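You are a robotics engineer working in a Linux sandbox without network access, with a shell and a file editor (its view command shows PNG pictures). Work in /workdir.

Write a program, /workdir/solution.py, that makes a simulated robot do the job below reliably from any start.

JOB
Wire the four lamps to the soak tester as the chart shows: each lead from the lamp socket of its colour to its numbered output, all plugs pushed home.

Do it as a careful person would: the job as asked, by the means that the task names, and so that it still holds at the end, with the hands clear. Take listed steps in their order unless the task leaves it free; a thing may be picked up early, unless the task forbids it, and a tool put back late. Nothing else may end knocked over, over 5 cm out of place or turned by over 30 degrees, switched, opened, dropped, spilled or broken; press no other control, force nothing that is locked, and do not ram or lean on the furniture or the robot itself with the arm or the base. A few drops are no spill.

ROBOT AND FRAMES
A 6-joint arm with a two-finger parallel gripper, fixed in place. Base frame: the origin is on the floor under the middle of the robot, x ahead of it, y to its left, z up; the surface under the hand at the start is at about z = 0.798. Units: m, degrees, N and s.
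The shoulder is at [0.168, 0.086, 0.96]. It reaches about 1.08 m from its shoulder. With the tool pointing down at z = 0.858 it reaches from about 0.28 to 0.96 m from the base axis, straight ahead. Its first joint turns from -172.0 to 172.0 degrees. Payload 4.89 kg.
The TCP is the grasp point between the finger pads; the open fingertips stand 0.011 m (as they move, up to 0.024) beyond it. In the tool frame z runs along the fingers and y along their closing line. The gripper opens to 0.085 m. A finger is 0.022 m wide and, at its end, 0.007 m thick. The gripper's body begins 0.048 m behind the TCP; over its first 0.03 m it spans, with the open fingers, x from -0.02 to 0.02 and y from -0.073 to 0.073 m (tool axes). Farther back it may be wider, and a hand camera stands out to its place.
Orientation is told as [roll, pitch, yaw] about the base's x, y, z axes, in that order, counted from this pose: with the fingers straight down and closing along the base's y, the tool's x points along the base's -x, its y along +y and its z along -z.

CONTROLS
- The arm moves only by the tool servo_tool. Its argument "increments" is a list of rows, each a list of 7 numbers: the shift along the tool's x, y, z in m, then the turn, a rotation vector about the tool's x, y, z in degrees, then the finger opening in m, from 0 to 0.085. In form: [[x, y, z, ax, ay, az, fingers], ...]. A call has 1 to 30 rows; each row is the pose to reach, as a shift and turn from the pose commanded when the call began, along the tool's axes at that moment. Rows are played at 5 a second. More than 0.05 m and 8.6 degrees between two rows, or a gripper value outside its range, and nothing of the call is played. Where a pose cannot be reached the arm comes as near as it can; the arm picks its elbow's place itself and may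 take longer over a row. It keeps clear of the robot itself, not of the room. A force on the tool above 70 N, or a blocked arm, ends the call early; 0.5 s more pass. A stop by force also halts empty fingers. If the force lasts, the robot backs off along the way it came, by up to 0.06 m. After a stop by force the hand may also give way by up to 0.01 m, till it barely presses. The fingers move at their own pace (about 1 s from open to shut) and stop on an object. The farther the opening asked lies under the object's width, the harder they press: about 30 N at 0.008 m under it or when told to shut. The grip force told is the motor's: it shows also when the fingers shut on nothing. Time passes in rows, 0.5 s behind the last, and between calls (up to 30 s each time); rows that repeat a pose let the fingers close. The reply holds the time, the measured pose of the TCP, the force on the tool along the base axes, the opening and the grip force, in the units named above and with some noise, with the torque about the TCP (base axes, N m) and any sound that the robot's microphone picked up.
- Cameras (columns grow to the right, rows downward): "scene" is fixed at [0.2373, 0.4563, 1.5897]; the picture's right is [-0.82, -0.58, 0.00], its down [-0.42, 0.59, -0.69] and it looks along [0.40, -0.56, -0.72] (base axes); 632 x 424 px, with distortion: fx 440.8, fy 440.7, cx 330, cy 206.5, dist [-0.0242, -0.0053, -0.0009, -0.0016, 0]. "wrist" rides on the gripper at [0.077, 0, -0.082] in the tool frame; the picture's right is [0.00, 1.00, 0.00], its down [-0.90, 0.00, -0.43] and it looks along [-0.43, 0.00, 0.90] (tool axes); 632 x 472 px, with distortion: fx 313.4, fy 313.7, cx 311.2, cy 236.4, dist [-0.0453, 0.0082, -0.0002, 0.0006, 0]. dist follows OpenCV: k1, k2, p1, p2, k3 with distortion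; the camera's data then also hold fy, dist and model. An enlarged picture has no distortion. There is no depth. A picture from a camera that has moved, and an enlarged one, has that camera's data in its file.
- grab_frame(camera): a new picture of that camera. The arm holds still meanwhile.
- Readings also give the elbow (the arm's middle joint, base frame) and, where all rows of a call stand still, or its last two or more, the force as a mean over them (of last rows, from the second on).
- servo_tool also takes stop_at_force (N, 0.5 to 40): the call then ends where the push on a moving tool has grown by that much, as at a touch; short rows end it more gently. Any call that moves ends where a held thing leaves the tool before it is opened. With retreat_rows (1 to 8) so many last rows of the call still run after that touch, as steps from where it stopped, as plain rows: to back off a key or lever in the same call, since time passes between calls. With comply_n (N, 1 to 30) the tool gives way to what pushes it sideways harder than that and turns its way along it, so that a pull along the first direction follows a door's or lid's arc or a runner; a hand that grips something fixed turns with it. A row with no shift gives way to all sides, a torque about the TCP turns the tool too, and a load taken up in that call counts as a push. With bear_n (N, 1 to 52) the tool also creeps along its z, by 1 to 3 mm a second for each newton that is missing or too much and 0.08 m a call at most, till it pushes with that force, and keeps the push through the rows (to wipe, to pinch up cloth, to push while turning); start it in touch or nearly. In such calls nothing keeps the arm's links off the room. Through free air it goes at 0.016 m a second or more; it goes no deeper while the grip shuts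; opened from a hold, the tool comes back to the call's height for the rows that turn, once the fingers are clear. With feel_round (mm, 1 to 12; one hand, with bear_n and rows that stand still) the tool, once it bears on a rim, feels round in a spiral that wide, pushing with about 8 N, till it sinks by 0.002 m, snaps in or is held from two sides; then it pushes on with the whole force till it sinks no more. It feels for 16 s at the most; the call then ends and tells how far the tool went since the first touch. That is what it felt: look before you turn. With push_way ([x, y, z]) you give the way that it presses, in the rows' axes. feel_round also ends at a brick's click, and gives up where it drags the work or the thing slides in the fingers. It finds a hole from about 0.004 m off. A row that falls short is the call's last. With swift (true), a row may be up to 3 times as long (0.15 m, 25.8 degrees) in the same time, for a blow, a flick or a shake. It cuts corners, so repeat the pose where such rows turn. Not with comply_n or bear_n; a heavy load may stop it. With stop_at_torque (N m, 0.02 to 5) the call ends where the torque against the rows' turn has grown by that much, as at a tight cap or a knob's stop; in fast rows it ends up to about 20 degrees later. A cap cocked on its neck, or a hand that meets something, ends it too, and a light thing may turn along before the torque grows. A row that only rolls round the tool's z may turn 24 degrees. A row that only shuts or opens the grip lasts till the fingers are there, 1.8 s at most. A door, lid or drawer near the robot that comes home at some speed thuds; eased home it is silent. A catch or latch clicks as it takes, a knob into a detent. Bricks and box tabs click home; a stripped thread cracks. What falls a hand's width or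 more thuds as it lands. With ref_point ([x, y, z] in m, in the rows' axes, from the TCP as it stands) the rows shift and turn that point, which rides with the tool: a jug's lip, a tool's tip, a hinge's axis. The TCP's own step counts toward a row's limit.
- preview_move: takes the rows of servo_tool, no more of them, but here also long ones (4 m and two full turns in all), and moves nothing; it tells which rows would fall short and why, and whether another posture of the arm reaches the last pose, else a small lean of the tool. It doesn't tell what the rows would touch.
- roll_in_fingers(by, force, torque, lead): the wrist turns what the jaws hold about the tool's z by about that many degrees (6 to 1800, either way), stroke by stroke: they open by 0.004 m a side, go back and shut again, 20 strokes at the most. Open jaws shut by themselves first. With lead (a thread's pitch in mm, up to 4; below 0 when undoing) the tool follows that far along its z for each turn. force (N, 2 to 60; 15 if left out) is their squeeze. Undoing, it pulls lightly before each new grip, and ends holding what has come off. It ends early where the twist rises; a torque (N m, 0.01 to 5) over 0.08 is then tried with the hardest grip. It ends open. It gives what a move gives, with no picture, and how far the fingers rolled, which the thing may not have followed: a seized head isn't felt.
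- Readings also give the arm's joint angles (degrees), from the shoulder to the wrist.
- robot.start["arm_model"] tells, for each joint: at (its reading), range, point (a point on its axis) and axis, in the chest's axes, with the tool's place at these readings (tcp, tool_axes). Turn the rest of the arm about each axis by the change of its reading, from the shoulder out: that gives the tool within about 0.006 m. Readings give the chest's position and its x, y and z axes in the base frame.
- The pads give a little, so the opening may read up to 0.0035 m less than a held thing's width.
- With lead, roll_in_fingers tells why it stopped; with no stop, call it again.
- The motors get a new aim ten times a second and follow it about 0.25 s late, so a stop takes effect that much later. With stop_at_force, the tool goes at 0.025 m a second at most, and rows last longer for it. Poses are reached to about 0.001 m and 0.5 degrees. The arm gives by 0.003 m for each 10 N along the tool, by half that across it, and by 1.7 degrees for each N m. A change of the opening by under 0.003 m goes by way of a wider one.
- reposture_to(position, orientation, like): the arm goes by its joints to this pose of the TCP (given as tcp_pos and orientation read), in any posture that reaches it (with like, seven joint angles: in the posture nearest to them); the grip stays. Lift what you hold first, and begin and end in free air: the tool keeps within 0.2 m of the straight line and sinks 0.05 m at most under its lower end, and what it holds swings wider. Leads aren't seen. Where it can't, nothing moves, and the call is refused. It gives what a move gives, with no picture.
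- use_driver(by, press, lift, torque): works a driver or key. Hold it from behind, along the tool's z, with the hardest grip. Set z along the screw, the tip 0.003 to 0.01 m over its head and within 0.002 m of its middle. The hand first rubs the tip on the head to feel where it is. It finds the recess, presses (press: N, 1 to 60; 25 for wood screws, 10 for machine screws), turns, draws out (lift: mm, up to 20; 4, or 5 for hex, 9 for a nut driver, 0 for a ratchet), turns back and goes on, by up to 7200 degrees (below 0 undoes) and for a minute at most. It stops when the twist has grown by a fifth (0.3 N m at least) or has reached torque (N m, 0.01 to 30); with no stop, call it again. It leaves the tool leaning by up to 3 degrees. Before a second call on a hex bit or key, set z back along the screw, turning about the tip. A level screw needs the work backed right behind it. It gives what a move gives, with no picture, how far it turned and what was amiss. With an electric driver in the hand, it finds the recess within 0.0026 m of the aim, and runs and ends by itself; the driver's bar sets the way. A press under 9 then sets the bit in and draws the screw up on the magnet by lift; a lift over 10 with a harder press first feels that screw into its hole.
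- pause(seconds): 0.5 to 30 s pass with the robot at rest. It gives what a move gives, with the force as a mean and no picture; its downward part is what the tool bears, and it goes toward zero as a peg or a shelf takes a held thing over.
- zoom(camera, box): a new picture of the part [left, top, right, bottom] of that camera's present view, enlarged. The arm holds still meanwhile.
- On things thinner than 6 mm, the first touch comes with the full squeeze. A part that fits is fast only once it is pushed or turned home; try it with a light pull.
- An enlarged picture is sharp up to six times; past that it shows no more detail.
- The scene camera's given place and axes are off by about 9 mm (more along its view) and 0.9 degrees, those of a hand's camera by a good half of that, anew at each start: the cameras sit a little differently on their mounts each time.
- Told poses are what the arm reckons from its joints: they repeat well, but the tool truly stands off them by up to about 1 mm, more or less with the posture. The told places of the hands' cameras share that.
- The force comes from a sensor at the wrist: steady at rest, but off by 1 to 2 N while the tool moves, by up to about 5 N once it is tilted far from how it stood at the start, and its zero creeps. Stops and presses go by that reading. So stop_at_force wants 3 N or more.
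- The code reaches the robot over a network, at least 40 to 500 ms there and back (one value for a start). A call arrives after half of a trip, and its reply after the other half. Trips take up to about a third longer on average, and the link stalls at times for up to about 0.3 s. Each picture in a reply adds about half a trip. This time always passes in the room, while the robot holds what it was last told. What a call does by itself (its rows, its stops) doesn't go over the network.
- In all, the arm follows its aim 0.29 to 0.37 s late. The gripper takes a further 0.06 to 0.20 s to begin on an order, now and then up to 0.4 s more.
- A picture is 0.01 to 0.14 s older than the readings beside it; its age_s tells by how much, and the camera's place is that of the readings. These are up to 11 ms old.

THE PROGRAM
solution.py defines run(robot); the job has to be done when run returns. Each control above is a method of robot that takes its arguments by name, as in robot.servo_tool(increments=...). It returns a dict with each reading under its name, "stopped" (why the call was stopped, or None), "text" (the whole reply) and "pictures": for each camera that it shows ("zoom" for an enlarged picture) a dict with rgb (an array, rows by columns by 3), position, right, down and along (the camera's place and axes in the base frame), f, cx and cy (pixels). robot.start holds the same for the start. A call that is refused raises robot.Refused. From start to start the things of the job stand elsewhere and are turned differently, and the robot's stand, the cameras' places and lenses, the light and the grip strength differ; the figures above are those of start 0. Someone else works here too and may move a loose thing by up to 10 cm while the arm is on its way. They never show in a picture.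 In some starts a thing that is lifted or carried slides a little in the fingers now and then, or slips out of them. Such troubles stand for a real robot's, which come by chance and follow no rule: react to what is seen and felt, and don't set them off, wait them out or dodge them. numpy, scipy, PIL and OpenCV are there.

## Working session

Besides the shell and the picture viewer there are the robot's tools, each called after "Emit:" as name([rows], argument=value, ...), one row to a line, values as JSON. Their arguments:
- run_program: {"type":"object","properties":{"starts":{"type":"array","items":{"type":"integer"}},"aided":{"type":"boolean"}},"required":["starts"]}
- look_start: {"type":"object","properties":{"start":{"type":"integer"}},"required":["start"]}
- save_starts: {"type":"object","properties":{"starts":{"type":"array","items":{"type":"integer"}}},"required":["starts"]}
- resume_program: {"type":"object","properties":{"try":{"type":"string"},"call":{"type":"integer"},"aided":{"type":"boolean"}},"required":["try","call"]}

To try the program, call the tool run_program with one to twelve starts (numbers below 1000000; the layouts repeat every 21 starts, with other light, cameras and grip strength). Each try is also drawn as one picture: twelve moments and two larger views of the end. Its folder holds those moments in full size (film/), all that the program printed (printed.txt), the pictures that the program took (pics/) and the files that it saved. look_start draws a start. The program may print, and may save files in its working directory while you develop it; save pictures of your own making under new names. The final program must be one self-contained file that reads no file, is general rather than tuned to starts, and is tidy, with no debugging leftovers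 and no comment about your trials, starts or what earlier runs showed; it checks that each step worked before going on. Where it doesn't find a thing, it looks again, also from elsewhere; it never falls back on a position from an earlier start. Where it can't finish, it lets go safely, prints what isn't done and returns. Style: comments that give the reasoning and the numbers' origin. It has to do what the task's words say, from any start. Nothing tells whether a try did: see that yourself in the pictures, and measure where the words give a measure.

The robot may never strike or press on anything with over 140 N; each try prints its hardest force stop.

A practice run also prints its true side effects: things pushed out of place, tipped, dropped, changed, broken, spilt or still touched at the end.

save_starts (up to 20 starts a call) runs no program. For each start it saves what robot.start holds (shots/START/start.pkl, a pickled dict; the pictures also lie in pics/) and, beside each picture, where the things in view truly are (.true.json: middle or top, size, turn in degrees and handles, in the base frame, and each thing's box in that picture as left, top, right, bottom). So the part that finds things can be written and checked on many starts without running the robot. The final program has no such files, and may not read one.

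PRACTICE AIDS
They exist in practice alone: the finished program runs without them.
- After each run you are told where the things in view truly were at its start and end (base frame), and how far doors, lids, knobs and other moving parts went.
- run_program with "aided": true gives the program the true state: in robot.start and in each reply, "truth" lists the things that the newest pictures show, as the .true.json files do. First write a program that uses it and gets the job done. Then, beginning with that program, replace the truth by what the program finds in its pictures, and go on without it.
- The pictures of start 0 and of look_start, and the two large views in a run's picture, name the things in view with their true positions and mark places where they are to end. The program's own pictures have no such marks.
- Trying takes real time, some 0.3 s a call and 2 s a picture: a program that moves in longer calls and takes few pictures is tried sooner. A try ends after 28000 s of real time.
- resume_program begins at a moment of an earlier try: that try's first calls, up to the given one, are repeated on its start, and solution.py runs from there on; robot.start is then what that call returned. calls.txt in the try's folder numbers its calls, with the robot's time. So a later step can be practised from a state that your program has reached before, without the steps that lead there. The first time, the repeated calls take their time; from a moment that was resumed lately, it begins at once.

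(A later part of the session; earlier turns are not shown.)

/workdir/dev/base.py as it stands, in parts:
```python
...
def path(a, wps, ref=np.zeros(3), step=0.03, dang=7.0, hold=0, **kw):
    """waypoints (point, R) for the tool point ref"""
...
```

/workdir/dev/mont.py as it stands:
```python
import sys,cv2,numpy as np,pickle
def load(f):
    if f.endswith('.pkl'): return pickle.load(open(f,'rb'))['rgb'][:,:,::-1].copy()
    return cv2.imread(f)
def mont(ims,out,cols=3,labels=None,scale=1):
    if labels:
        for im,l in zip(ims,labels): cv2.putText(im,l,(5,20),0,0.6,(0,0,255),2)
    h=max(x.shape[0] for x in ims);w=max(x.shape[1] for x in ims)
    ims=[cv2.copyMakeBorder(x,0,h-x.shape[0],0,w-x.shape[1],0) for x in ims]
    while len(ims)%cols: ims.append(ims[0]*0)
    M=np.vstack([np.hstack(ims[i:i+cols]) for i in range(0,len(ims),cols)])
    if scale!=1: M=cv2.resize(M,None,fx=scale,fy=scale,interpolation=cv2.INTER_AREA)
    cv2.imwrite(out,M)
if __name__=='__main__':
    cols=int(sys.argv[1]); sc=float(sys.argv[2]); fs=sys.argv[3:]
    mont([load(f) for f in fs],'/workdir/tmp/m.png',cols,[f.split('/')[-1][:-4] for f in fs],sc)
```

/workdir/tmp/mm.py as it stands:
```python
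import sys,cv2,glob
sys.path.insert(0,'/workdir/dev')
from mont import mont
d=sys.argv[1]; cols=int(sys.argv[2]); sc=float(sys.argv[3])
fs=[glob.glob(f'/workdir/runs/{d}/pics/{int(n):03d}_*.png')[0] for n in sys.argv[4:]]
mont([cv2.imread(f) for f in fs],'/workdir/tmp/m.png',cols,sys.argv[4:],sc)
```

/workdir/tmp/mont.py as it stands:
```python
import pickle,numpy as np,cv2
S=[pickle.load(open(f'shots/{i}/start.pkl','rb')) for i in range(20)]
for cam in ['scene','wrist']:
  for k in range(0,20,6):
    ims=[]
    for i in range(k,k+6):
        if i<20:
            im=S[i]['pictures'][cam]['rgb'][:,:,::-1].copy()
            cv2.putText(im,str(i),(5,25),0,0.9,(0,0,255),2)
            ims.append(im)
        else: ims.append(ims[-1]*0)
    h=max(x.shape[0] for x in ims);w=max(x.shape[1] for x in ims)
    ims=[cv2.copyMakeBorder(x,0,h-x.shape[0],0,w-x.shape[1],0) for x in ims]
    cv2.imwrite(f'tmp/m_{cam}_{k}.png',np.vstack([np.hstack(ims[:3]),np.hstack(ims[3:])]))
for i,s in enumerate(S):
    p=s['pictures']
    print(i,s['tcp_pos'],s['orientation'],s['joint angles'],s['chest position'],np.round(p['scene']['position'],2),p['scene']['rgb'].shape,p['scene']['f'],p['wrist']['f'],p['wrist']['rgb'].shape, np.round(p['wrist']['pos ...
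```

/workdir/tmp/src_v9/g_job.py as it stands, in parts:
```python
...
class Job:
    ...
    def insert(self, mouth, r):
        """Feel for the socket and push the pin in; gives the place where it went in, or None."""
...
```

```bash
cd /workdir && cat src/d_plug.py src/e_chart.py | grep -v '# DEV$'
```

```text
# ---------------------------------------------------------------- plugs in pictures

class Plug:
    """A plug's centre and the direction of its pin; `support` is the share of
    its outline that a picture confirmed."""

    def __init__(self, centre, pin, support=0.0):
        self.centre, self.pin, self.support = np.array(centre, float), unit(pin), support

    def along(self, distance):
        return self.centre + self.pin * distance

    @property
    def tip(self):
        return self.along(PLUG_HALF + PIN)

    def seen_from(self, p, r):
        """The plug in the axes of a frame."""
        return Plug(r.T @ (self.centre - p), r.T @ self.pin, self.support)

    def placed(self, p, r):
        return Plug(p + r @ self.centre, r @ self.pin, self.support)


def outline(plug, eye):
    """Points on the outline of the plug's coloured part as seen from the eye, a
    direction along the outline and one out of it at each, and the part they are on."""
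    sight = eye - plug.centre
    axial = sight @ plug.pin
    near = unit(sight - axial * plug.pin)
    side = np.cross(plug.pin, near)
    graze = np.arccos(min(0.9, PLUG_R / (sight @ near)))
    points, tangents, outward, parts = [], [], [], []
    for part, sign in enumerate((-1, 1)):
        out = near * np.cos(graze) + sign * side * np.sin(graze)
        for s in np.linspace(-0.85, 0.85, 16) * PLUG_HALF:
            points.append(plug.along(s) + PLUG_R * out)
            tangents.append(plug.pin), outward.append(out), parts.append(part)
    # At an end that faces the eye the far rim is the outline, less what the pin or
    # sleeve hides; at the other end it is the near rim.
    for part, sign, hidden in ((2, 1, 0.0036), (3, -1, 0.0054)):
        facing = sign * axial > PLUG_HALF
        for lateral in np.linspace(-0.88, 0.88, 14):
            if not facing or abs(lateral) * PLUG_R > hidden:
                depth = np.sqrt(1 - lateral ** 2) * (-1 if facing else 1)
                points.append(plug.along(sign * PLUG_HALF) + PLUG_R * (near * depth + side * lateral))
                tangents.append(side * depth - near * lateral)
                outward.append(sign * plug.pin + 0.3 * (near * depth + side * lateral))
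                parts.append(part)
    return np.array(points), np.array(tangents), np.array(outward), np.array(parts)


def fit_plug(views, colour, plug, reach=0.003, slack=(0.006, 12.0)):
    """Move a guess of the plug until its outline lies on the colour's edges in the
    pictures.  `reach` is how far edges are sought; `slack` (m, degrees) is the doubt
    in the guess, which holds what the pictures cannot tell."""
    first = plug
    sideways = unit(np.cross(plug.pin, np.eye(3)[np.abs(plug.pin).argmin()]))
    tilts = np.array([sideways, np.cross(plug.pin, sideways)])
    # Pictures from different postures disagree by up to 1 mm, and a white lamp eats into the
    # outline.  So each may shift and widen it a little, unless it is the only one.
    own_doubts = [5e-4, 5e-4, 3e-4] if len(views) > 1 else [1e-6] * 3
    doubts = [slack[0]] * 3 + [np.radians(slack[1])] * 2 + own_doubts * len(views)
    prior, x = np.diag(1 / np.array(doubts)), np.zeros(len(doubts))
    for span in np.geomspace(reach, 0.0007, 6):
        plug = Plug(first.centre + x[:3], first.pin + x[3:5] @ tilts)
        design, errors, found, scatter = [], [], [], []
        for view, own in zip(views, np.eye(len(views))):
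            points, tangents, outward, parts = outline(plug, view.p)
            pixels, scale = view.project(points), view.scale(plug.centre)
            normals = unit(view.project(points + 1e-4 * tangents) - pixels)[:, ::-1] * [1, -1]
            normals *= np.sign(((view.project(points + 1e-4 * outward) - pixels) * normals).sum(1))[:, None]
            offsets = np.linspace(-1, 1, 31) * max(span * scale, 3.0)
            own_rates = np.kron(own, np.c_[normals, np.ones(len(normals))]) * scale
            steps = (own_rates @ x[5:])[:, None] + offsets
            profiles = view.read(colour, pixels[:, None] + normals[:, None] * steps[..., None])
            edge, fall = falling_edge(np.nan_to_num(profiles), offsets)
            good = (fall > 0.1) & np.isfinite(profiles).all(1) & (profiles[:, :16].max(1) > PURE[colour])
            lever = (points - plug.centre) @ plug.pin
            moves = [np.tile(axis, (len(points), 1)) for axis in np.eye(3)] + [np.outer(lever, t) for t in tilts]
            rates = np.array([((view.project(points + 1e-4 * m) - pixels) * normals).sum(1) / 1e-4 for m in moves]).T
            rates = np.c_[rates, own_rates]
            noise = 0.5 + 6e-5 * scale  # pixels: the grain, and the plug's rounded edges
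            design.append(rates[good] / noise), errors.append(edge[good] / noise)
            scatter.append(np.full(good.sum(), max(1.0, 0.3 * span * scale / noise)))
            close = good & (np.abs(edge) < 2 * noise)
            found.append([close[parts == part].mean() for part in range(4)])
        design, errors, scatter = np.vstack(design), np.concatenate(errors), np.concatenate(scatter)
        step = np.zeros(len(x))
        for _ in range(4):
            weight = 1 / np.sqrt(1 + ((errors - design @ step) / scatter) ** 2) / scatter
            step = np.linalg.lstsq(np.vstack([design * weight[:, None], prior]),
                                   np.r_[errors * weight, -prior @ x], rcond=None)[0]
        x = x + step
    return Plug(first.centre + x[:3], first.pin + x[3:5] @ tilts, float(np.mean(found)))


def fit_held(view, colour, plug):
    """The gripped plug, which may have slid or turned between the pads; None if it is not
    to be seen.  The pads shade its sides, so its two ends are used: their places tell the
    slide, their distance apart the depth, and the curves of their rims the tilt."""
    near = unit(np.cross(plug.pin, np.cross(view.p - plug.centre, plug.pin)))
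    side = np.cross(plug.pin, near)
    steps = np.linspace(-0.032, 0.032, 321)
    line = plug.centre + PLUG_R * near + steps[:, None] * plug.pin
    purity = np.median([view.sample(colour, line + t * side, 0.0) for t in (-0.002, 0, 0.002)], axis=0)
    # In the hand's shadow the colour is less pure than in the open.
    runs, _ = label(purity > np.clip(0.5 * np.percentile(purity, 80), 0.08, 0.8 * PURE[colour]))
    body = steps[runs == 1 + np.bincount(runs, minlength=2)[1:].argmax()]
    if not 0.017 < len(body) * 2e-4 < 0.033:
        return None
    plug = Plug(plug.along(body.mean()), plug.pin)
    offsets = np.linspace(-0.002, 0.002, 61)
    flanks = [falling_edge(np.mean([view.sample(colour, plug.along(s) + sign * side * (PLUG_R + offsets[:, None]), 0.0)
                                    for s in (-0.0118, 0.011, 0.0118)], axis=0), offsets)[0] for sign in (1, -1)]
    plug = Plug(plug.centre + side * (flanks[0] - flanks[1]) / 2, plug.pin)
    lateral = np.linspace(-0.85, 0.85, 11)[:, None]

    def rims(x):
        centre, pin = plug.along(x[0]) + x[1] * near, turn(side * x[2]) @ plug.pin
        arc = np.cross(side, pin) * np.sqrt(1 - lateral ** 2)
        # The colour seems to reach 0.2 mm past each end.  The eye sees the far rim of a face
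        # that is turned to it; at the back, the foot of the sleeve (radius 4.75 mm) hides that.
        front, back = (centre + sign * (PLUG_HALF + 0.0002) * pin for sign in (1, -1))
        facing = (view.p - back) @ pin < 0
        return view.project(np.vstack([
            front + PLUG_R * (side * lateral - arc * np.sign((view.p - front) @ pin)),
            back + 0.00475 * side * lateral + (0.00475 * arc if facing else np.cross(side, pin) * np.sqrt(
                PLUG_R ** 2 - (0.00475 * lateral) ** 2))]))

    x, scale = np.zeros(3), view.scale(plug.centre)
    ahead = unit(view.project(plug.tip) - view.project(plug.centre)) * np.repeat([1, -1], 11)[:, None]
    for span in (0.004, 0.0015):
        offsets = np.linspace(-span, span, 61) * scale
        edge, fall = falling_edge(view.read(colour, rims(x)[:, None] + ahead[:, None] * offsets[:, None], 0.0), offsets)
        seen = rims(x) + ahead * edge[:, None]
        x = least_squares(lambda x: np.r_[((rims(x) - seen) * ahead).sum(1) * (fall > 0.05) / (1.2e-4 * scale),
                                          x[1] / 0.003, x[2] / 8], x, loss="soft_l1", x_scale=[1e-3, 1e-3, 3]).x
    return Plug(plug.along(x[0]) + x[1] * near, turn(side * x[2]) @ plug.pin)


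def likeness(view, colour, centres, pins):
    """How much the picture looks like a plug at each centre and pin direction:
    colour on the body and none beside it, a dark sleeve, then the cord.  1 is best."""
    side = unit(np.cross(pins, view.p - centres) + 1e-9)

    def spots(places):
        s, t = np.array(places).T[:, None, :, None] * 1e-3
        return centres[:, None] + pins[:, None] * s + side[:, None] * t

    def coloured(places):
        return np.clip(view.sample(colour, spots(places), 0.0) / PURE[colour] * 2 - 1.5, 0, 1)

    body = [(s, t) for s in (-10, -5, 0, 5, 10) for t in (-5.5, 0, 5.5)]
    beside = [(s, t) for s in (-9, 0, 9) for t in (-10, 10)] + [(19, -5), (19, 5), (20, 0)]
    sleeve = [(-19, 0), (-21, 0)]
    dark = view.sample("grey", spots(sleeve), 255.0).mean(1) / (view.sample("grey", spots(body), 0.0).mean(1) + 1)
    cord = coloured([(-28, t) for t in (-3, -1.5, 0, 1.5, 3)]).max(1)
    return (0.6 * coloured(body).mean(1) - 0.5 * coloured(beside).mean(1) - 0.15 * coloured(sleeve).mean(1)
            + 0.3 * np.clip((0.8 - dark) / 0.3, 0, 1) + 0.1 * cord)


PIN_TRIES = np.array([[np.cos(a) * np.cos(dip), np.sin(a) * np.cos(dip), -np.sin(dip)]
                      for dip, count in ((0, 36), (0.5, 24), (1.0, 16), (1.4, 6), (-0.5, 16))
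                      for a in np.arange(count) * 2 * np.pi / count])


def thick_spots(view, colour):
    """The middles of coloured patches thicker than a cord, and their half-widths."""
    depth = cv2.distanceTransform(view.mask(colour), cv2.DIST_L2, cv2.DIST_MASK_PRECISE)
    peaks = (depth >= cv2.dilate(depth, np.ones((7, 7))) - 0.5) & (depth >= 3.0)
    count, labels, _, centres = cv2.connectedComponentsWithStats(peaks.astype(np.uint8))
    return [(centres[i], float(depth[labels == i].max())) for i in range(1, count)]


def plug_at(views, colour, guesses):
    """The plug that best explains the pictures near one of the guessed centres, or None."""

    def alike(centres, pins):
        return np.mean([likeness(view, colour, centres, pins) for view in views], axis=0)

    def best_of(places):
        centres, pins = np.repeat(places, len(PIN_TRIES), axis=0), np.tile(PIN_TRIES, (len(places), 1))
        scores = alike(centres, pins) - 0.06 * np.abs(pins[:, 2])  # of two that look alike, the flatter one
        return Plug(centres[scores.argmax()], pins[scores.argmax()], scores.max())

    pin = best_of(guesses).pin
    plug = best_of(np.array([c + pin * s for c in guesses for s in np.linspace(-0.006, 0.006, 7)]))
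    if plug.support < 0.5:
        return None
    plug = fit_plug(views, colour, fit_plug(views, colour, plug))
    return plug if plug.support > 0.5 and alike(plug.centre[None], plug.pin[None])[0] > 0.62 else None


def in_line(view, ray, plugs, within=0.012):
    return any(np.linalg.norm(np.cross(plug.centre - view.p, ray)) < within for plug in plugs)


def find_plugs(view, colour, fixture, known=()):
    """The plugs of a colour that lie on or near the table and the fixture, but for the known ones."""
    plugs = []
    for pixel, half_width in sorted(thick_spots(view, colour), key=lambda spot: -spot[1]):
        ray = view.rays(pixel)[0]
        rest = fixture.resting_place(view.p, ray, PLUG_R)
        ratio = half_width / (PLUG_R * view.scale(rest))
        if not 0.68 < ratio < 1.6 or in_line(view, ray, [*plugs, *known]):
            continue
        # One that looks too large for that place is nearer, held up by its cord.
        guesses = [rest] + [view.p + (rest - view.p) / ratio] * int(ratio > 1.08)
        plug = plug_at([view], colour, np.array(guesses))
        if plug is not None:
            plugs.append(plug)
    return plugs


def settle(plug, view, fixture):
    """One picture tells a plug's height and tilt poorly: seen square on, its rounded ends make it
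    seem to dip by up to 16 degrees.  If it may be lying flat on the surface under it, it is taken to."""
    ray = unit(plug.centre - view.p)
    centre = fixture.resting_place(view.p, ray, PLUG_R)
    surface = fixture.height(centre)
    centre = view.p + ray * (surface + PLUG_R - view.p[2]) / ray[2]
    pin = unit(plug.pin - ray * plug.pin[2] / ray[2])
    distance = np.linalg.norm(centre - view.p)
    doubt = 1.2 / (2 * PLUG_R * view.scale(centre))  # a little over a pixel of the plug's width
    flat = np.all(fixture.height([centre + 0.006 * pin, centre - 0.008 * pin]) == surface)
    near = np.linalg.norm(centre - plug.centre) < 0.003 + 1.8 * doubt * distance
    if flat and near and -0.3 - 4 * doubt < plug.pin[2] < 0.14 + 4 * doubt:
        return Plug(centre, pin, plug.support)
    return plug


def socket_shows(view, socket, colour, mouth):
    """What a picture tells of a socket: "home", "high", "empty", or None if it is hidden.  The
    black sleeve of a plug that is home seems to begin 27 mm over the socket, give or take 0.7;
    one that has not snapped in stands 3 mm higher or more."""

    def coloured(points, name=colour):
        return view.sample(name, points, 0.0) > 0.8 * PURE[name]

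    hole, heights = mouth + 0.0025 * CIRCLE[::4], np.arange(0.016, 0.038, 0.0002)
    if not view.shows(np.vstack([hole, mouth + 0.04 * UP])).all():
        return None
    if np.mean([coloured(hole, name) for name in COLOURS]) < 0.05:
        return "empty" if find_ring(view, socket, mouth, 0.002) is not None else None
    # Three lines up the body, over its back and along the sleeve, whose radius is 4.75 mm.
    near = [turn(UP * degrees) @ level(view.p - mouth) for degrees in (-20, 0, 20)]
    lines = mouth + 0.00475 * np.array(near)[:, None] + heights[:, None] * UP
    bright = view.sample("bright", lines)
    foot, _ = falling_edge(bright.mean(0), heights)
    above, below = (np.abs(heights - foot - middle) < 0.002 for middle in (0.003, -0.003))
    # A plug hides the hole, which tells it from the coloured ring round an empty socket.
    if not (coloured(hole).mean() > 0.7 and coloured(lines)[:, below].sum() > 45 and above.sum() > 10
            and np.percentile(bright[:, above], 70) < 0.5 * np.median(bright[:, below])):
        return None
    return "home" if foot < 0.0287 else "high"


# ---------------------------------------------------------------- cords in pictures

def cord_points(view, fixture, plugs):
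    """Points of all that is coloured but these plugs, taken to be cords lying flat."""
    mask = np.max([view.mask(colour, 0.8) for colour in COLOURS], axis=0)
    for plug in plugs:
        hull = cv2.convexHull(view.project(outline(plug, view.p)[0]).round().astype(np.int32))
        cv2.fillPoly(mask, [hull], 0)
        cv2.polylines(mask, [hull], True, 0, int(4 + 0.003 * view.scale(plug.centre)))
    step = max(1, int(0.001 * view.scale(view.p + 0.2 * view.r[:, 2])))
    pixels = np.argwhere(mask[::step, ::step])[:, ::-1] * step
    if not len(pixels):
        return np.zeros((0, 3))
    rays = view.rays(pixels)
    rays = rays[rays[:, 2] < -0.3]
    points = np.zeros_like(rays)
    for surface in fixture.pose[2] + np.array([TABLE_Z, RIM_Z, STRIP_Z]):  # the highest hit counts
        hits = view.p + rays * (surface + CORD_R - view.p[2]) / rays[:, 2:]
        lands = fixture.height(hits) > surface - 0.004
        points[lands] = hits[lands]
    return points


# ---------------------------------------------------------------- the chart

class Chart:
    """The wiring chart: an A3 card that stands on the table and leans back.  Its
    axes run to the right and up the card from the middle of its lower edge."""

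    WIDTH, TALL, SLOPE = 0.42, 0.297, 56.0
    # Its orange and its blue fields each form a block of four rows, lamp A at the top.
    # These are the blocks' left, bottom, right and top edges, triangulated.
    BLOCKS = np.array([[-0.0785, 0.0455, 0.0185, 0.209], [0.0845, 0.0455, 0.181, 0.209]])

    def __init__(self, fixture, pose):
        self.origin = fixture.at([pose[0], pose[1], TABLE_Z])
        back = fixture.heading(pose[2])
        right = np.cross(back, UP)
        up = turn(right * self.SLOPE) @ back
        self.r = np.c_[right, up, np.cross(right, up)]

    def at(self, local):
        return self.origin + local @ self.r.T

    def bounds(self, view, pixels):
        """The left, bottom, right and top edge on the card of what shows at these pixels."""
        rays, eye = view.rays(pixels) @ self.r, (view.p - self.origin) @ self.r
        flat = eye[:2] - rays[:, :2] * eye[2] / rays[:, 2:]
        return np.r_[flat.min(0), flat.max(0)]

    def distance(self, points):
        """Distance from the card and the room behind it."""
        u, v, front = np.moveaxis((points - self.origin) @ self.r, -1, 0)
        return np.linalg.norm(np.maximum([np.abs(u) - self.WIDTH / 2, v - self.TALL, front], 0), axis=0)


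def block_outline(view, colour, scale):
    """The outline of the largest patch of a colour.  Small print and cords, under 5 mm thick,
    are wiped out first; then the figures and the gaps between the fields are filled."""
    mask = view.mask(colour)
    for operation, size in ((cv2.MORPH_OPEN, 0.005), (cv2.MORPH_CLOSE, 0.015)):
        mask = cv2.morphologyEx(mask, operation, np.ones([int(size * scale) | 1] * 2, np.uint8))
    shapes, _ = cv2.findContours(mask, cv2.RETR_EXTERNAL, cv2.CHAIN_APPROX_SIMPLE)
    if not shapes:
        raise Trouble("the chart is not in view")
    return cv2.convexHull(max(shapes, key=cv2.contourArea))[:, 0]


def find_chart(view, fixture):
    """The chart, and the middles of its eight fields in the order of the lamp sockets."""
    guess = [0.17, 0.0, 0.0]  # just behind the tester
    outlines = [block_outline(view, colour, view.scale(Chart(fixture, guess).origin)) for colour in COLOURS]

    def blocks(pose):
        return np.array([Chart(fixture, pose).bounds(view, pixels) for pixels in outlines])

    fit = least_squares(lambda pose: (blocks(pose) - Chart.BLOCKS).ravel(), guess, x_scale=[0.01, 0.01, 3.0])
    if np.abs(fit.fun).max() > 0.012:  # under a third of a row
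        raise Trouble("the coloured patches in view do not form the chart")
    chart = Chart(fixture, fit.x)
    return chart, chart.at(np.array([[(left + right) / 2, top - (top - bottom) * (row + 0.5) / 4, 0]
                                     for row in range(4) for left, bottom, right, top in blocks(fit.x)]))


def figure(view, centre, right, up, half_width, half_height):
    """A flat patch of the world as seen from straight ahead, two pixels to the millimetre."""
    u, v = np.meshgrid(np.arange(-half_width, half_width, 5e-4), np.arange(half_height, -half_height, -5e-4))
    patch = view.sample("grey", centre + u[..., None] * right + v[..., None] * up, 0.0)
    return cv2.GaussianBlur(patch.astype(np.float32), (0, 0), 1.2)


def read_chart(chart_view, plate_view, fixture):
    """The chart, and for each lamp socket the tester's socket that it names.  The chart's
    white figures are matched with the black ones on the plate behind the outputs."""
    chart, middles = find_chart(chart_view, fixture)
    right, up, _ = chart.r.T
    numbers = [figure(plate_view, fixture.at([0.108, y, 0.026]), -fixture.y, UP, 0.022, 0.023) for y in COLUMN_Y]
    match = np.zeros((8, 8))
    for size in (0.8, 0.87, 0.94, 1.01):  # the chart's figures are about a tenth smaller
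        for lamp, middle in enumerate(middles):
            written = -figure(chart_view, middle, right * size, up * size, 0.015, 0.0165)
            match[lamp] = np.maximum(match[lamp], [cv2.matchTemplate(number, written, cv2.TM_CCOEFF_NORMED).max()
                                                   for number in numbers])
    _, outputs = linear_sum_assignment(-match)
    if match[range(8), outputs].min() < 0.7 or (match.argmax(1) != outputs).sum() > 1:
        raise Trouble("the chart's figures are not clear")
    return chart, [8 + int(output) for output in outputs]
```

```bash
cd /workdir && cat src/f_plan.py | grep -v '# DEV$'
```

```text
# ---------------------------------------------------------------- planning

# A plug lies flat and goes in upright, so it is gripped at a slant, from behind.  The
# fingers stay behind its front face, and the camera stays clear of the bench both ways.
SLANT, BITE, OPEN = 40.0, 0.0068, 0.028
PINCH = 0.018  # the opening for taking a cord
BACK_OFF = 0.04  # the last look at a plug is taken this far back along the fingers


class Grip:
    """A way to hold a plug.  `back` points from its axis to the camera's side; `bite` is how
    far the fingertips reach past the axis.  With `skew` the closing fingers turn the plug."""

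    def __init__(self, plug, back, slant=SLANT, bite=BITE, skew=0.0):
        self.seen, self.opening = plug, OPEN + 0.0005 * abs(skew)
        pin = turn(back * skew) @ plug.pin
        self.plug = Plug(plug.along(-0.005) + 0.005 * pin, pin)
        cos, sin = np.cos(np.radians(slant)), np.sin(np.radians(slant))
        x, z = pin * sin + back * cos, pin * cos - back * sin
        self.r = np.c_[x, np.cross(z, x), z]
        corner = self.plug.along(PLUG_HALF - 0.003 - 2 * FINGER_HALF * sin) - back * bite
        self.p = corner - self.r @ [-FINGER_HALF, 0, TIP_Z]
        self.held = self.plug.seen_from(self.p, self.r)
        self.cost = 0.0

    def backed(self, distance):
        return self.p - distance * self.r[:, 2], self.r


# Ways to grip as (cost, roll about the plug, slant, bite, skew), the firmest first.
GRIPS = sorted((abs(roll) / 12 + abs(slant - SLANT) / 6 + (BITE - bite) * 700 + abs(skew) / 9,
                roll, slant, bite, skew)
               for roll in (0, -7, 7, *range(-165, -14, 15), *range(15, 181, 15))
               for slant in (SLANT, 43, 46, 49, 35, 30, 24)
               for bite in (BITE, 0.0058, 0.0048, 0.0038, 0.0028)
               for skew in ((0, -10, 10, -20, 20, -30, 30) if abs(roll) < 10 else (0,)))


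def upright(held, heading):
    """Tool axes that point the held plug down, with the fingers along the heading."""
    across = unit(UP - held.pin[2] * held.pin)
    return np.c_[-UP, heading, np.cross(-UP, heading)] @ np.array([held.pin, across, np.cross(held.pin, across)])


class Bench:
    """What stands on the bench, and the moves that keep clear of it."""

    def __init__(self, arm, fixture, chart=None):
        self.arm, self.fixture, self.chart = arm, fixture, chart
        self.seated = set()  # sockets that hold a plug

    def plug_in(self, socket):
        return Plug(self.fixture.sockets[socket] + PLUG_HALF * UP, -UP)

    def gap(self, p, r, opening, q=None, plugs=(), besides=None):
        """The least distance of the hand, and with q of the wrist too, from the things."""
        balls = hand_balls(round(opening, 3))
        centres, radii = p + balls[:, :3] @ r.T, balls[:, 3]
        if q is not None:
            wrist = self.arm.model.balls(q)
            centres, radii = np.vstack([centres, wrist[:, :3]]), np.r_[radii, wrist[:, 3]]
        distance = self.fixture.distance(centres)
        if self.chart is not None:  # its place is known to a centimetre
            distance = np.minimum(distance, self.chart.distance(centres) - 0.012)
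        for plug in [*plugs, *(self.plug_in(s) for s in self.seated - {besides})]:
            distance = np.minimum(distance, segment_distance(centres, plug.along(0.01), plug.along(-0.018)) - PLUG_R)
        return float((distance - radii).min())

    def among_leads(self, p, r):
        """Whether the hand is down where the arches of plugged leads stand."""
        balls = hand_balls(OPEN)
        x, y, z = self.fixture.local(p + balls[:, :3] @ r.T).T
        return any(np.any((np.hypot(x - SOCKETS[s, 0], y - SOCKETS[s, 1]) < 0.06 + balls[:, 3])
                          & (z < 0.11 + balls[:, 3])) for s in self.seated)

    def passable(self, poses, q, margin):
        """Whether the arm can follow the poses from joint angles q and keep a margin."""
        joints = self.arm.joints_along(poses, q)
        return joints is not None and all(self.gap(p, r, max(OPEN, self.arm.opening), q) >= margin
                                          for (p, r), q in zip(poses, joints))

    def clear(self, stations, point=np.zeros(3), margin=0.003):
        """Whether a path from here can be taken.  Out of a tight place, it need only not get tighter."""
        arm = self.arm
        here = self.gap(arm.aim_p, arm.aim_r, max(OPEN, arm.opening), arm.q)
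        poses = arm.rows(stations, point)
        return self.passable(poses, arm.q, min(margin, here - 0.001)) and arm.allows(poses)

    def route(self, p, r):
        """Stations to a pose with an empty hand: up, across and down."""
        arm = self.arm
        if arm.model.solve(p, r) is None:
            return None
        for mind_leads in (True, False):
            for height in (0.06, 0.11, 0.16, 0.22):
                for inward in (0.0, 0.06):  # far out, the arm cannot rise without drawing in
                    ends = []
                    for place, rot in ((arm.aim_p, arm.aim_r), (p, r)):
                        rise = max(0.0, self.fixture.pose[2] + height - place[2])
                        ends.append((place + rise * UP + min(inward, rise) * level(arm.model.points[0] - place), rot))
                    risen = arm.joints_along(arm.rows(ends[:1]))
                    across = risen and arm.swing(*ends[1], start=ends[0], q=risen[-1])
                    poses = across and arm.rows(across, start=ends[0])
                    if (poses and self.passable(poses, risen[-1], 0.01)
                            and not (mind_leads and any(self.among_leads(*pose) for pose in poses))
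                            and self.clear([ends[0], *across, (p, r)], margin=0.001)):
                        return [ends[0], *across, (p, r)]
        return None

    def plugging_axes(self, held, socket, depth=PIN):
        """Tool axes for pushing the held plug this deep into a socket, the best first.  At a lamp
        socket the hand leans over the lamps.  At the tester it leans along the row, over the outputs
        that are still free, so that the cord can trail off sideways to the lamps."""
        for degrees in (0, -12, 12, -25, 25, -40, 40) if socket < 8 else (-68, -60, -76, -50, -84, -40, -25, 0):
            r = upright(held, self.fixture.heading(degrees))
            p = self.fixture.sockets[socket] - depth * UP - r @ held.tip
            q = self.arm.model.solve(p, r)
            if (q is not None and self.gap(p, r, OPEN, q, besides=socket) > 0.001
                    and self.arm.joints_along([(p + 0.05 * UP, r), (p - 0.06 * r[:, 2], r)], q) is not None):
                yield r

    def within_reach(self, grip):
        """Whether the arm can come to a grip and lift from it, with a little to spare."""
        model, behind = self.arm.model, grip.backed(BACK_OFF)[0]
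        q = model.solve(grip.p, grip.r)
        poses = [(p, grip.r) for p in (grip.p, (grip.p + behind) / 2, behind, behind + 0.05 * UP, grip.p + 0.03 * UP)]
        joints = q is not None and self.arm.joints_along(poses, q)
        return bool(joints) and all(model.margin(q) > 2 and self.gap(*pose, grip.opening, q) > 0.0012
                                    for pose, q in zip(poses, joints))

    def grips(self, plug, socket, plugs=(), cords=np.zeros((0, 3))):
        """The grips on a plug that can be made and suit the socket, the best first.
        `plugs` and the points on `cords` are things that the fingers must not land on."""
        top = UP - plug.pin[2] * plug.pin
        top = unit(top) if np.linalg.norm(top) > 0.2 else unit(np.cross(plug.pin, self.fixture.y))
        cords = cords[np.linalg.norm(cords - plug.centre, axis=1) < 0.04]
        suits, reached = {}, {}
        for cost, roll, slant, bite, skew in GRIPS:
            if abs(roll) > 50 and abs(plug.pin[2]) < 0.5:
                continue
            grip = Grip(plug, turn(plug.pin * roll) @ top, slant, bite, skew)
            if not (reached.get((roll, slant, skew), True) and suits.get((slant, bite), True)):
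                continue
            x, y, z = ((cords - grip.p) @ grip.r).T
            if np.any((np.abs(x) < FINGER_HALF + CORD_R) & (z < TIP_Z + CORD_R)
                      & (np.abs(y) < grip.opening / 2 + 0.0085)):
                continue
            # 1.4 mm at the round model of a fingertip is 0.6 mm at its true corner.
            if any(self.gap(*grip.backed(d), grip.opening, None, plugs) < 0.0014
                   for d in (0.0, 0.012, 0.025, BACK_OFF)):
                continue
            if (roll, slant, skew) not in reached:
                reached[roll, slant, skew] = self.within_reach(grip)
            if (slant, bite) not in suits:
                suits[slant, bite] = next(self.plugging_axes(grip.held, socket), None) is not None
            if reached[roll, slant, skew] and suits[slant, bite]:
                grip.cost = cost
                yield grip

    def pinch(self, points, plugs, cords):
        """The tool pose that takes a flat-lying cord from above, at the first of the points where
        there is room, or None.  `cords` holds the points of all cords nearby, this one too."""
        for point in points:
            near = cords[np.linalg.norm(cords - point, axis=1) < 0.009]
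            middle = np.r_[near.mean(0)[:2], point[2]]
            along = level(np.linalg.svd((near - middle) * [1, 1, 0], full_matrices=False)[2][0] + 1e-9)
            across = np.cross(UP, along)
            x, y = np.abs((cords - middle) @ np.c_[along, across]).T
            if len(near) < 20 or np.any((x < FINGER_HALF + CORD_R) & (y > 0.005) & (y < PINCH / 2 + 0.009)):
                continue
            p = middle + (TIP_Z - CORD_R) * UP  # the fingertips on the surface
            for r in (np.c_[along, -across, -UP], np.c_[-along, across, -UP]):
                q = self.arm.model.solve(p, r) if self.gap(p + 0.002 * UP, r, PINCH, None, plugs) > 0.001 else None
                if q is not None and self.arm.model.follow(q, p + 0.06 * UP, r) is not None:
                    return p, r
        return None
```

```bash
cd /workdir && grep -n "pause" runs/042_start135/calls.txt | tr '\n' ' '; echo; ls runs/042_start135/pics/*.png | sed 's/.*\///' | tr '\n' ' '; echo; for s in 116 117 118 119 120 121 122 123 124 126 131 135; do echo $s pauses $(grep -c pause runs/042_start$s/calls.txt) zooms $(grep -c zoom runs/042_start$s/calls.txt) grabs $(grep -c grab runs/042_start$s/calls.txt); done
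```

```text
31:31 74.4 s pause 87:87 189.1 s pause 141:141 302.8 s pause 195:195 416.0 s pause 252:252 536.9 s pause 309:309 658.2 s pause 366:366 777.5 s pause 394:394 824.2 s pause 437:437 920.6 s pause 
000_scene.png 000_wrist.png 001_wrist.png 005_wrist.png 008_wrist.png 012_wrist.png 016_wrist.png 019_zoom.png 023_wrist.png 027_zoom.png 042_zoom.png 048_zoom.png 050_zoom.png 064_zoom.png 068_zoom.png 071_zoom.png 082_zoom.png 095_wrist.png 099_zoom.png 110_zoom.png 116_zoom.png 128_zoom.png 131_zoom.png 135_zoom.png 145_zoom.png 157_wrist.png 161_zoom.png 171_zoom.png 177_zoom.png 189_zoom.png 192_zoom.png 195_zoom.png 205_zoom.png 217_wrist.png 220_zoom.png 231_zoom.png 237_zoom.png 239_zoom.png 250_zoom.png 254_zoom.png 257_zoom.png 266_zoom.png 278_wrist.png 281_zoom.png 292_zoom.png 298_zoom.png 300_zoom.png 311_zoom.png 314_zoom.png 318_zoom.png 327_zoom.png 339_wrist.png 342_zoom.png 353_zoom.png 358_zoom.png 360_zoom.png 372_zoom.png 375_zoom.png 378_zoom.png 387_zoom.png 399_wrist.png 402_zoom.png 413_zoom.png 418_zoom.png 420_zoom.png 432_zoom.png 435_zoom.png 438_zoom.png 447_zoom.png 450_zoom.png 453_zoom.png 463_zoom.png 474_wrist.png 477_zoom.png 487_zoom.png 492_zoom.png 494_zoom.png 505_zoom.png 509_zoom.png 512_zoom.png 521_zoom.png 532_zoom.png 535_zoom.png 538_zoom.png 541_zoom.png 545_zoom.png 548_zoom.png 551_zoom.png 
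116 pauses 8 zooms 67 grabs 13
117 pauses 8 zooms 75 grabs 13
118 pauses 8 zooms 75 grabs 13
119 pauses 8 zooms 64 grabs 13
120 pauses 8 zooms 65 grabs 13
121 pauses 8 zooms 67 grabs 13
122 pauses 8 zooms 63 grabs 13
123 pauses 8 zooms 70 grabs 13
124 pauses 8 zooms 68 grabs 13
126 pauses 8 zooms 68 grabs 13
131 pauses 8 zooms 67 grabs 13
135 pauses 9 zooms 73 grabs 13
```

```bash
cd /workdir && python3 tmp/mm.py 042_start135 4 0.6 420 432 435 438 447 450 453 463 && sed -n 380,400p runs/042_start135/calls.txt | tr '\n' ';'; for s in 117 118 121; do echo; echo $s; ls runs/042_start$s/pics/*.png | sed 's/.*\///; s/_zoom.png//; s/_wrist.png/W/' | tr '\n' ' '; done
```

```text
380 801.5 s servo_tool;381 801.8 s preview_move;382 803.6 s servo_tool;383 803.9 s preview_move;384 807.7 s servo_tool;385 808.1 s zoom;386 808.5 s preview_move;387 813.0 s servo_tool;388 813.2 s zoom;389 813.8 s preview_move;390 818.8 s servo_tool;391 819.1 s zoom;392 820.8 s servo_tool;393 822.9 s servo_tool;394 824.2 s pause;395 825.4 s servo_tool;396 825.6 s preview_move;397 827.4 s servo_tool;398 827.7 s preview_move;399 831.5 s servo_tool;400 831.8 s zoom;
117
000_scene.png 000W 001W 005W 008W 012W 015W 019 022W 026 041 047 049 063 066 070 080 082 094 107W 111 122 128 130 142 145 149 159 171W 174 185 190 192 204 207 211 220 232W 235 246 252 254 265 268 272 281 293W 296 307 313 315 326 329 332 342 353W 357 368 373 375 387 390 393 402 414W 417 428 433 435 447 450 453 462 473W 477 486 492 494 505 508 511 520 522 534 537 540 543 546 549 552 
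118
000_scene.png 000W 001W 004W 008W 011W 015W 018 022W 026 040 046 048 061 065 069 079 092W 096 107 113 125 128 132 142 144 156W 159 170 176 178 190 193 197 206 218W 221 232 238 249 252 256 265 277W 280 291 297 299 310 313 317 326 337W 341 352 357 369 372 375 384 386 397 408W 411 423 428 439 442 445 455 466W 469 479 484 486 498 501 504 513 524 527 530 533 536 540 543 546 549 552 555 
121
000_scene.png 000W 001W 004W 008W 011W 015W 018 022W 026 041 047 061 064 068 079 092W 096 107 113 125 128 132 142 154W 158 168 174 176 188 191 195 204 216W 219 230 236 247 251 254 263 275W 278 289 295 306 309 312 322 334W 337 348 353 365 368 371 380 392W 395 406 411 423 426 429 438 450W 453 463 468 470 480 490 512 515 518 528 539 542 545 548 551 554 
```

View /workdir/tmp/m.png

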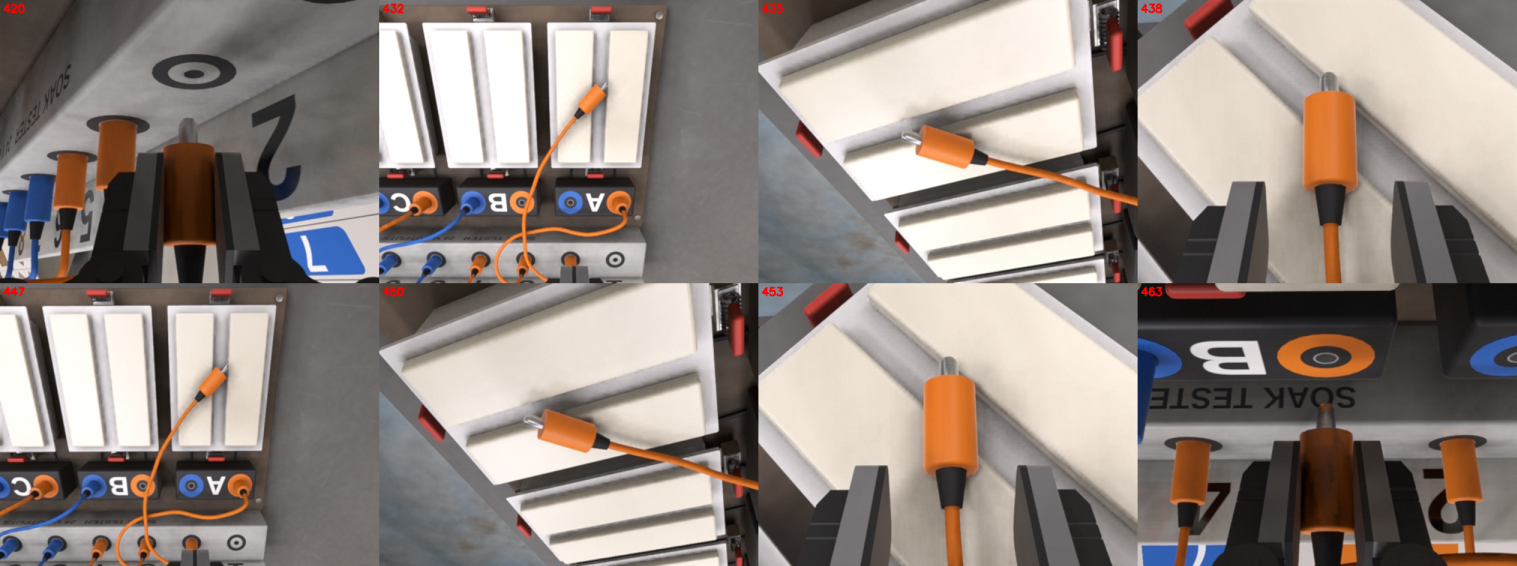

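```bash
cd /workdir && python3 - <<'E'
import sys,cv2,glob
sys.path.insert(0,'/workdir/dev')
from mont import mont
items=[(121,468),(121,470),(121,480),(121,490),(117,80),(117,82),(117,520),(117,522),(118,142),(118,144),(118,384),(118,386)]
mont([cv2.imread(glob.glob(f'runs/042_start{s}/pics/{n:03d}_*.png')[0]) for s,n in items],'tmp/m.png',4,[f'{s}:{n}' for s,n in items],0.6)
E
awk '$1>=405 && $1<=462' runs/042_start121/calls.txt | tr '\n' ';'
```

```text
405 774.1 s servo_tool;406 774.2 s zoom;407 775.6 s servo_tool;408 777.6 s servo_tool;409 779.2 s servo_tool;410 779.5 s preview_move;411 796.5 s servo_tool;412 798.5 s servo_tool;413 804.4 s servo_tool;414 811.0 s pause;415 811.1 s zoom;416 811.3 s preview_move;417 815.3 s servo_tool;418 819.5 s servo_tool;419 821.2 s servo_tool;420 821.3 s zoom;421 822.8 s servo_tool;422 823.0 s zoom;423 824.6 s servo_tool;424 826.4 s servo_tool;425 827.9 s servo_tool;426 829.7 s servo_tool;427 831.5 s servo_tool;428 833.5 s servo_tool;429 833.6 s preview_move;430 834.8 s servo_tool;431 836.7 s servo_tool;432 836.8 s zoom;433 838.3 s servo_tool;434 840.1 s servo_tool;435 841.5 s servo_tool;436 843.3 s servo_tool;437 845.2 s servo_tool;438 847.2 s servo_tool;439 847.3 s preview_move;440 848.5 s servo_tool;441 850.4 s servo_tool;442 850.5 s zoom;443 852.0 s servo_tool;444 853.8 s servo_tool;445 855.2 s servo_tool;446 857.0 s servo_tool;447 858.8 s servo_tool;448 860.2 s servo_tool;449 860.4 s preview_move;450 862.0 s servo_tool;451 862.2 s preview_move;452 864.8 s servo_tool;453 866.2 s servo_tool;454 868.4 s servo_tool;455 869.9 s servo_tool;456 871.9 s servo_tool;457 873.9 s servo_tool;458 875.3 s servo_tool;459 875.4 s preview_move;460 877.0 s servo_tool;461 877.2 s preview_move;462 880.2 s servo_tool;
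```

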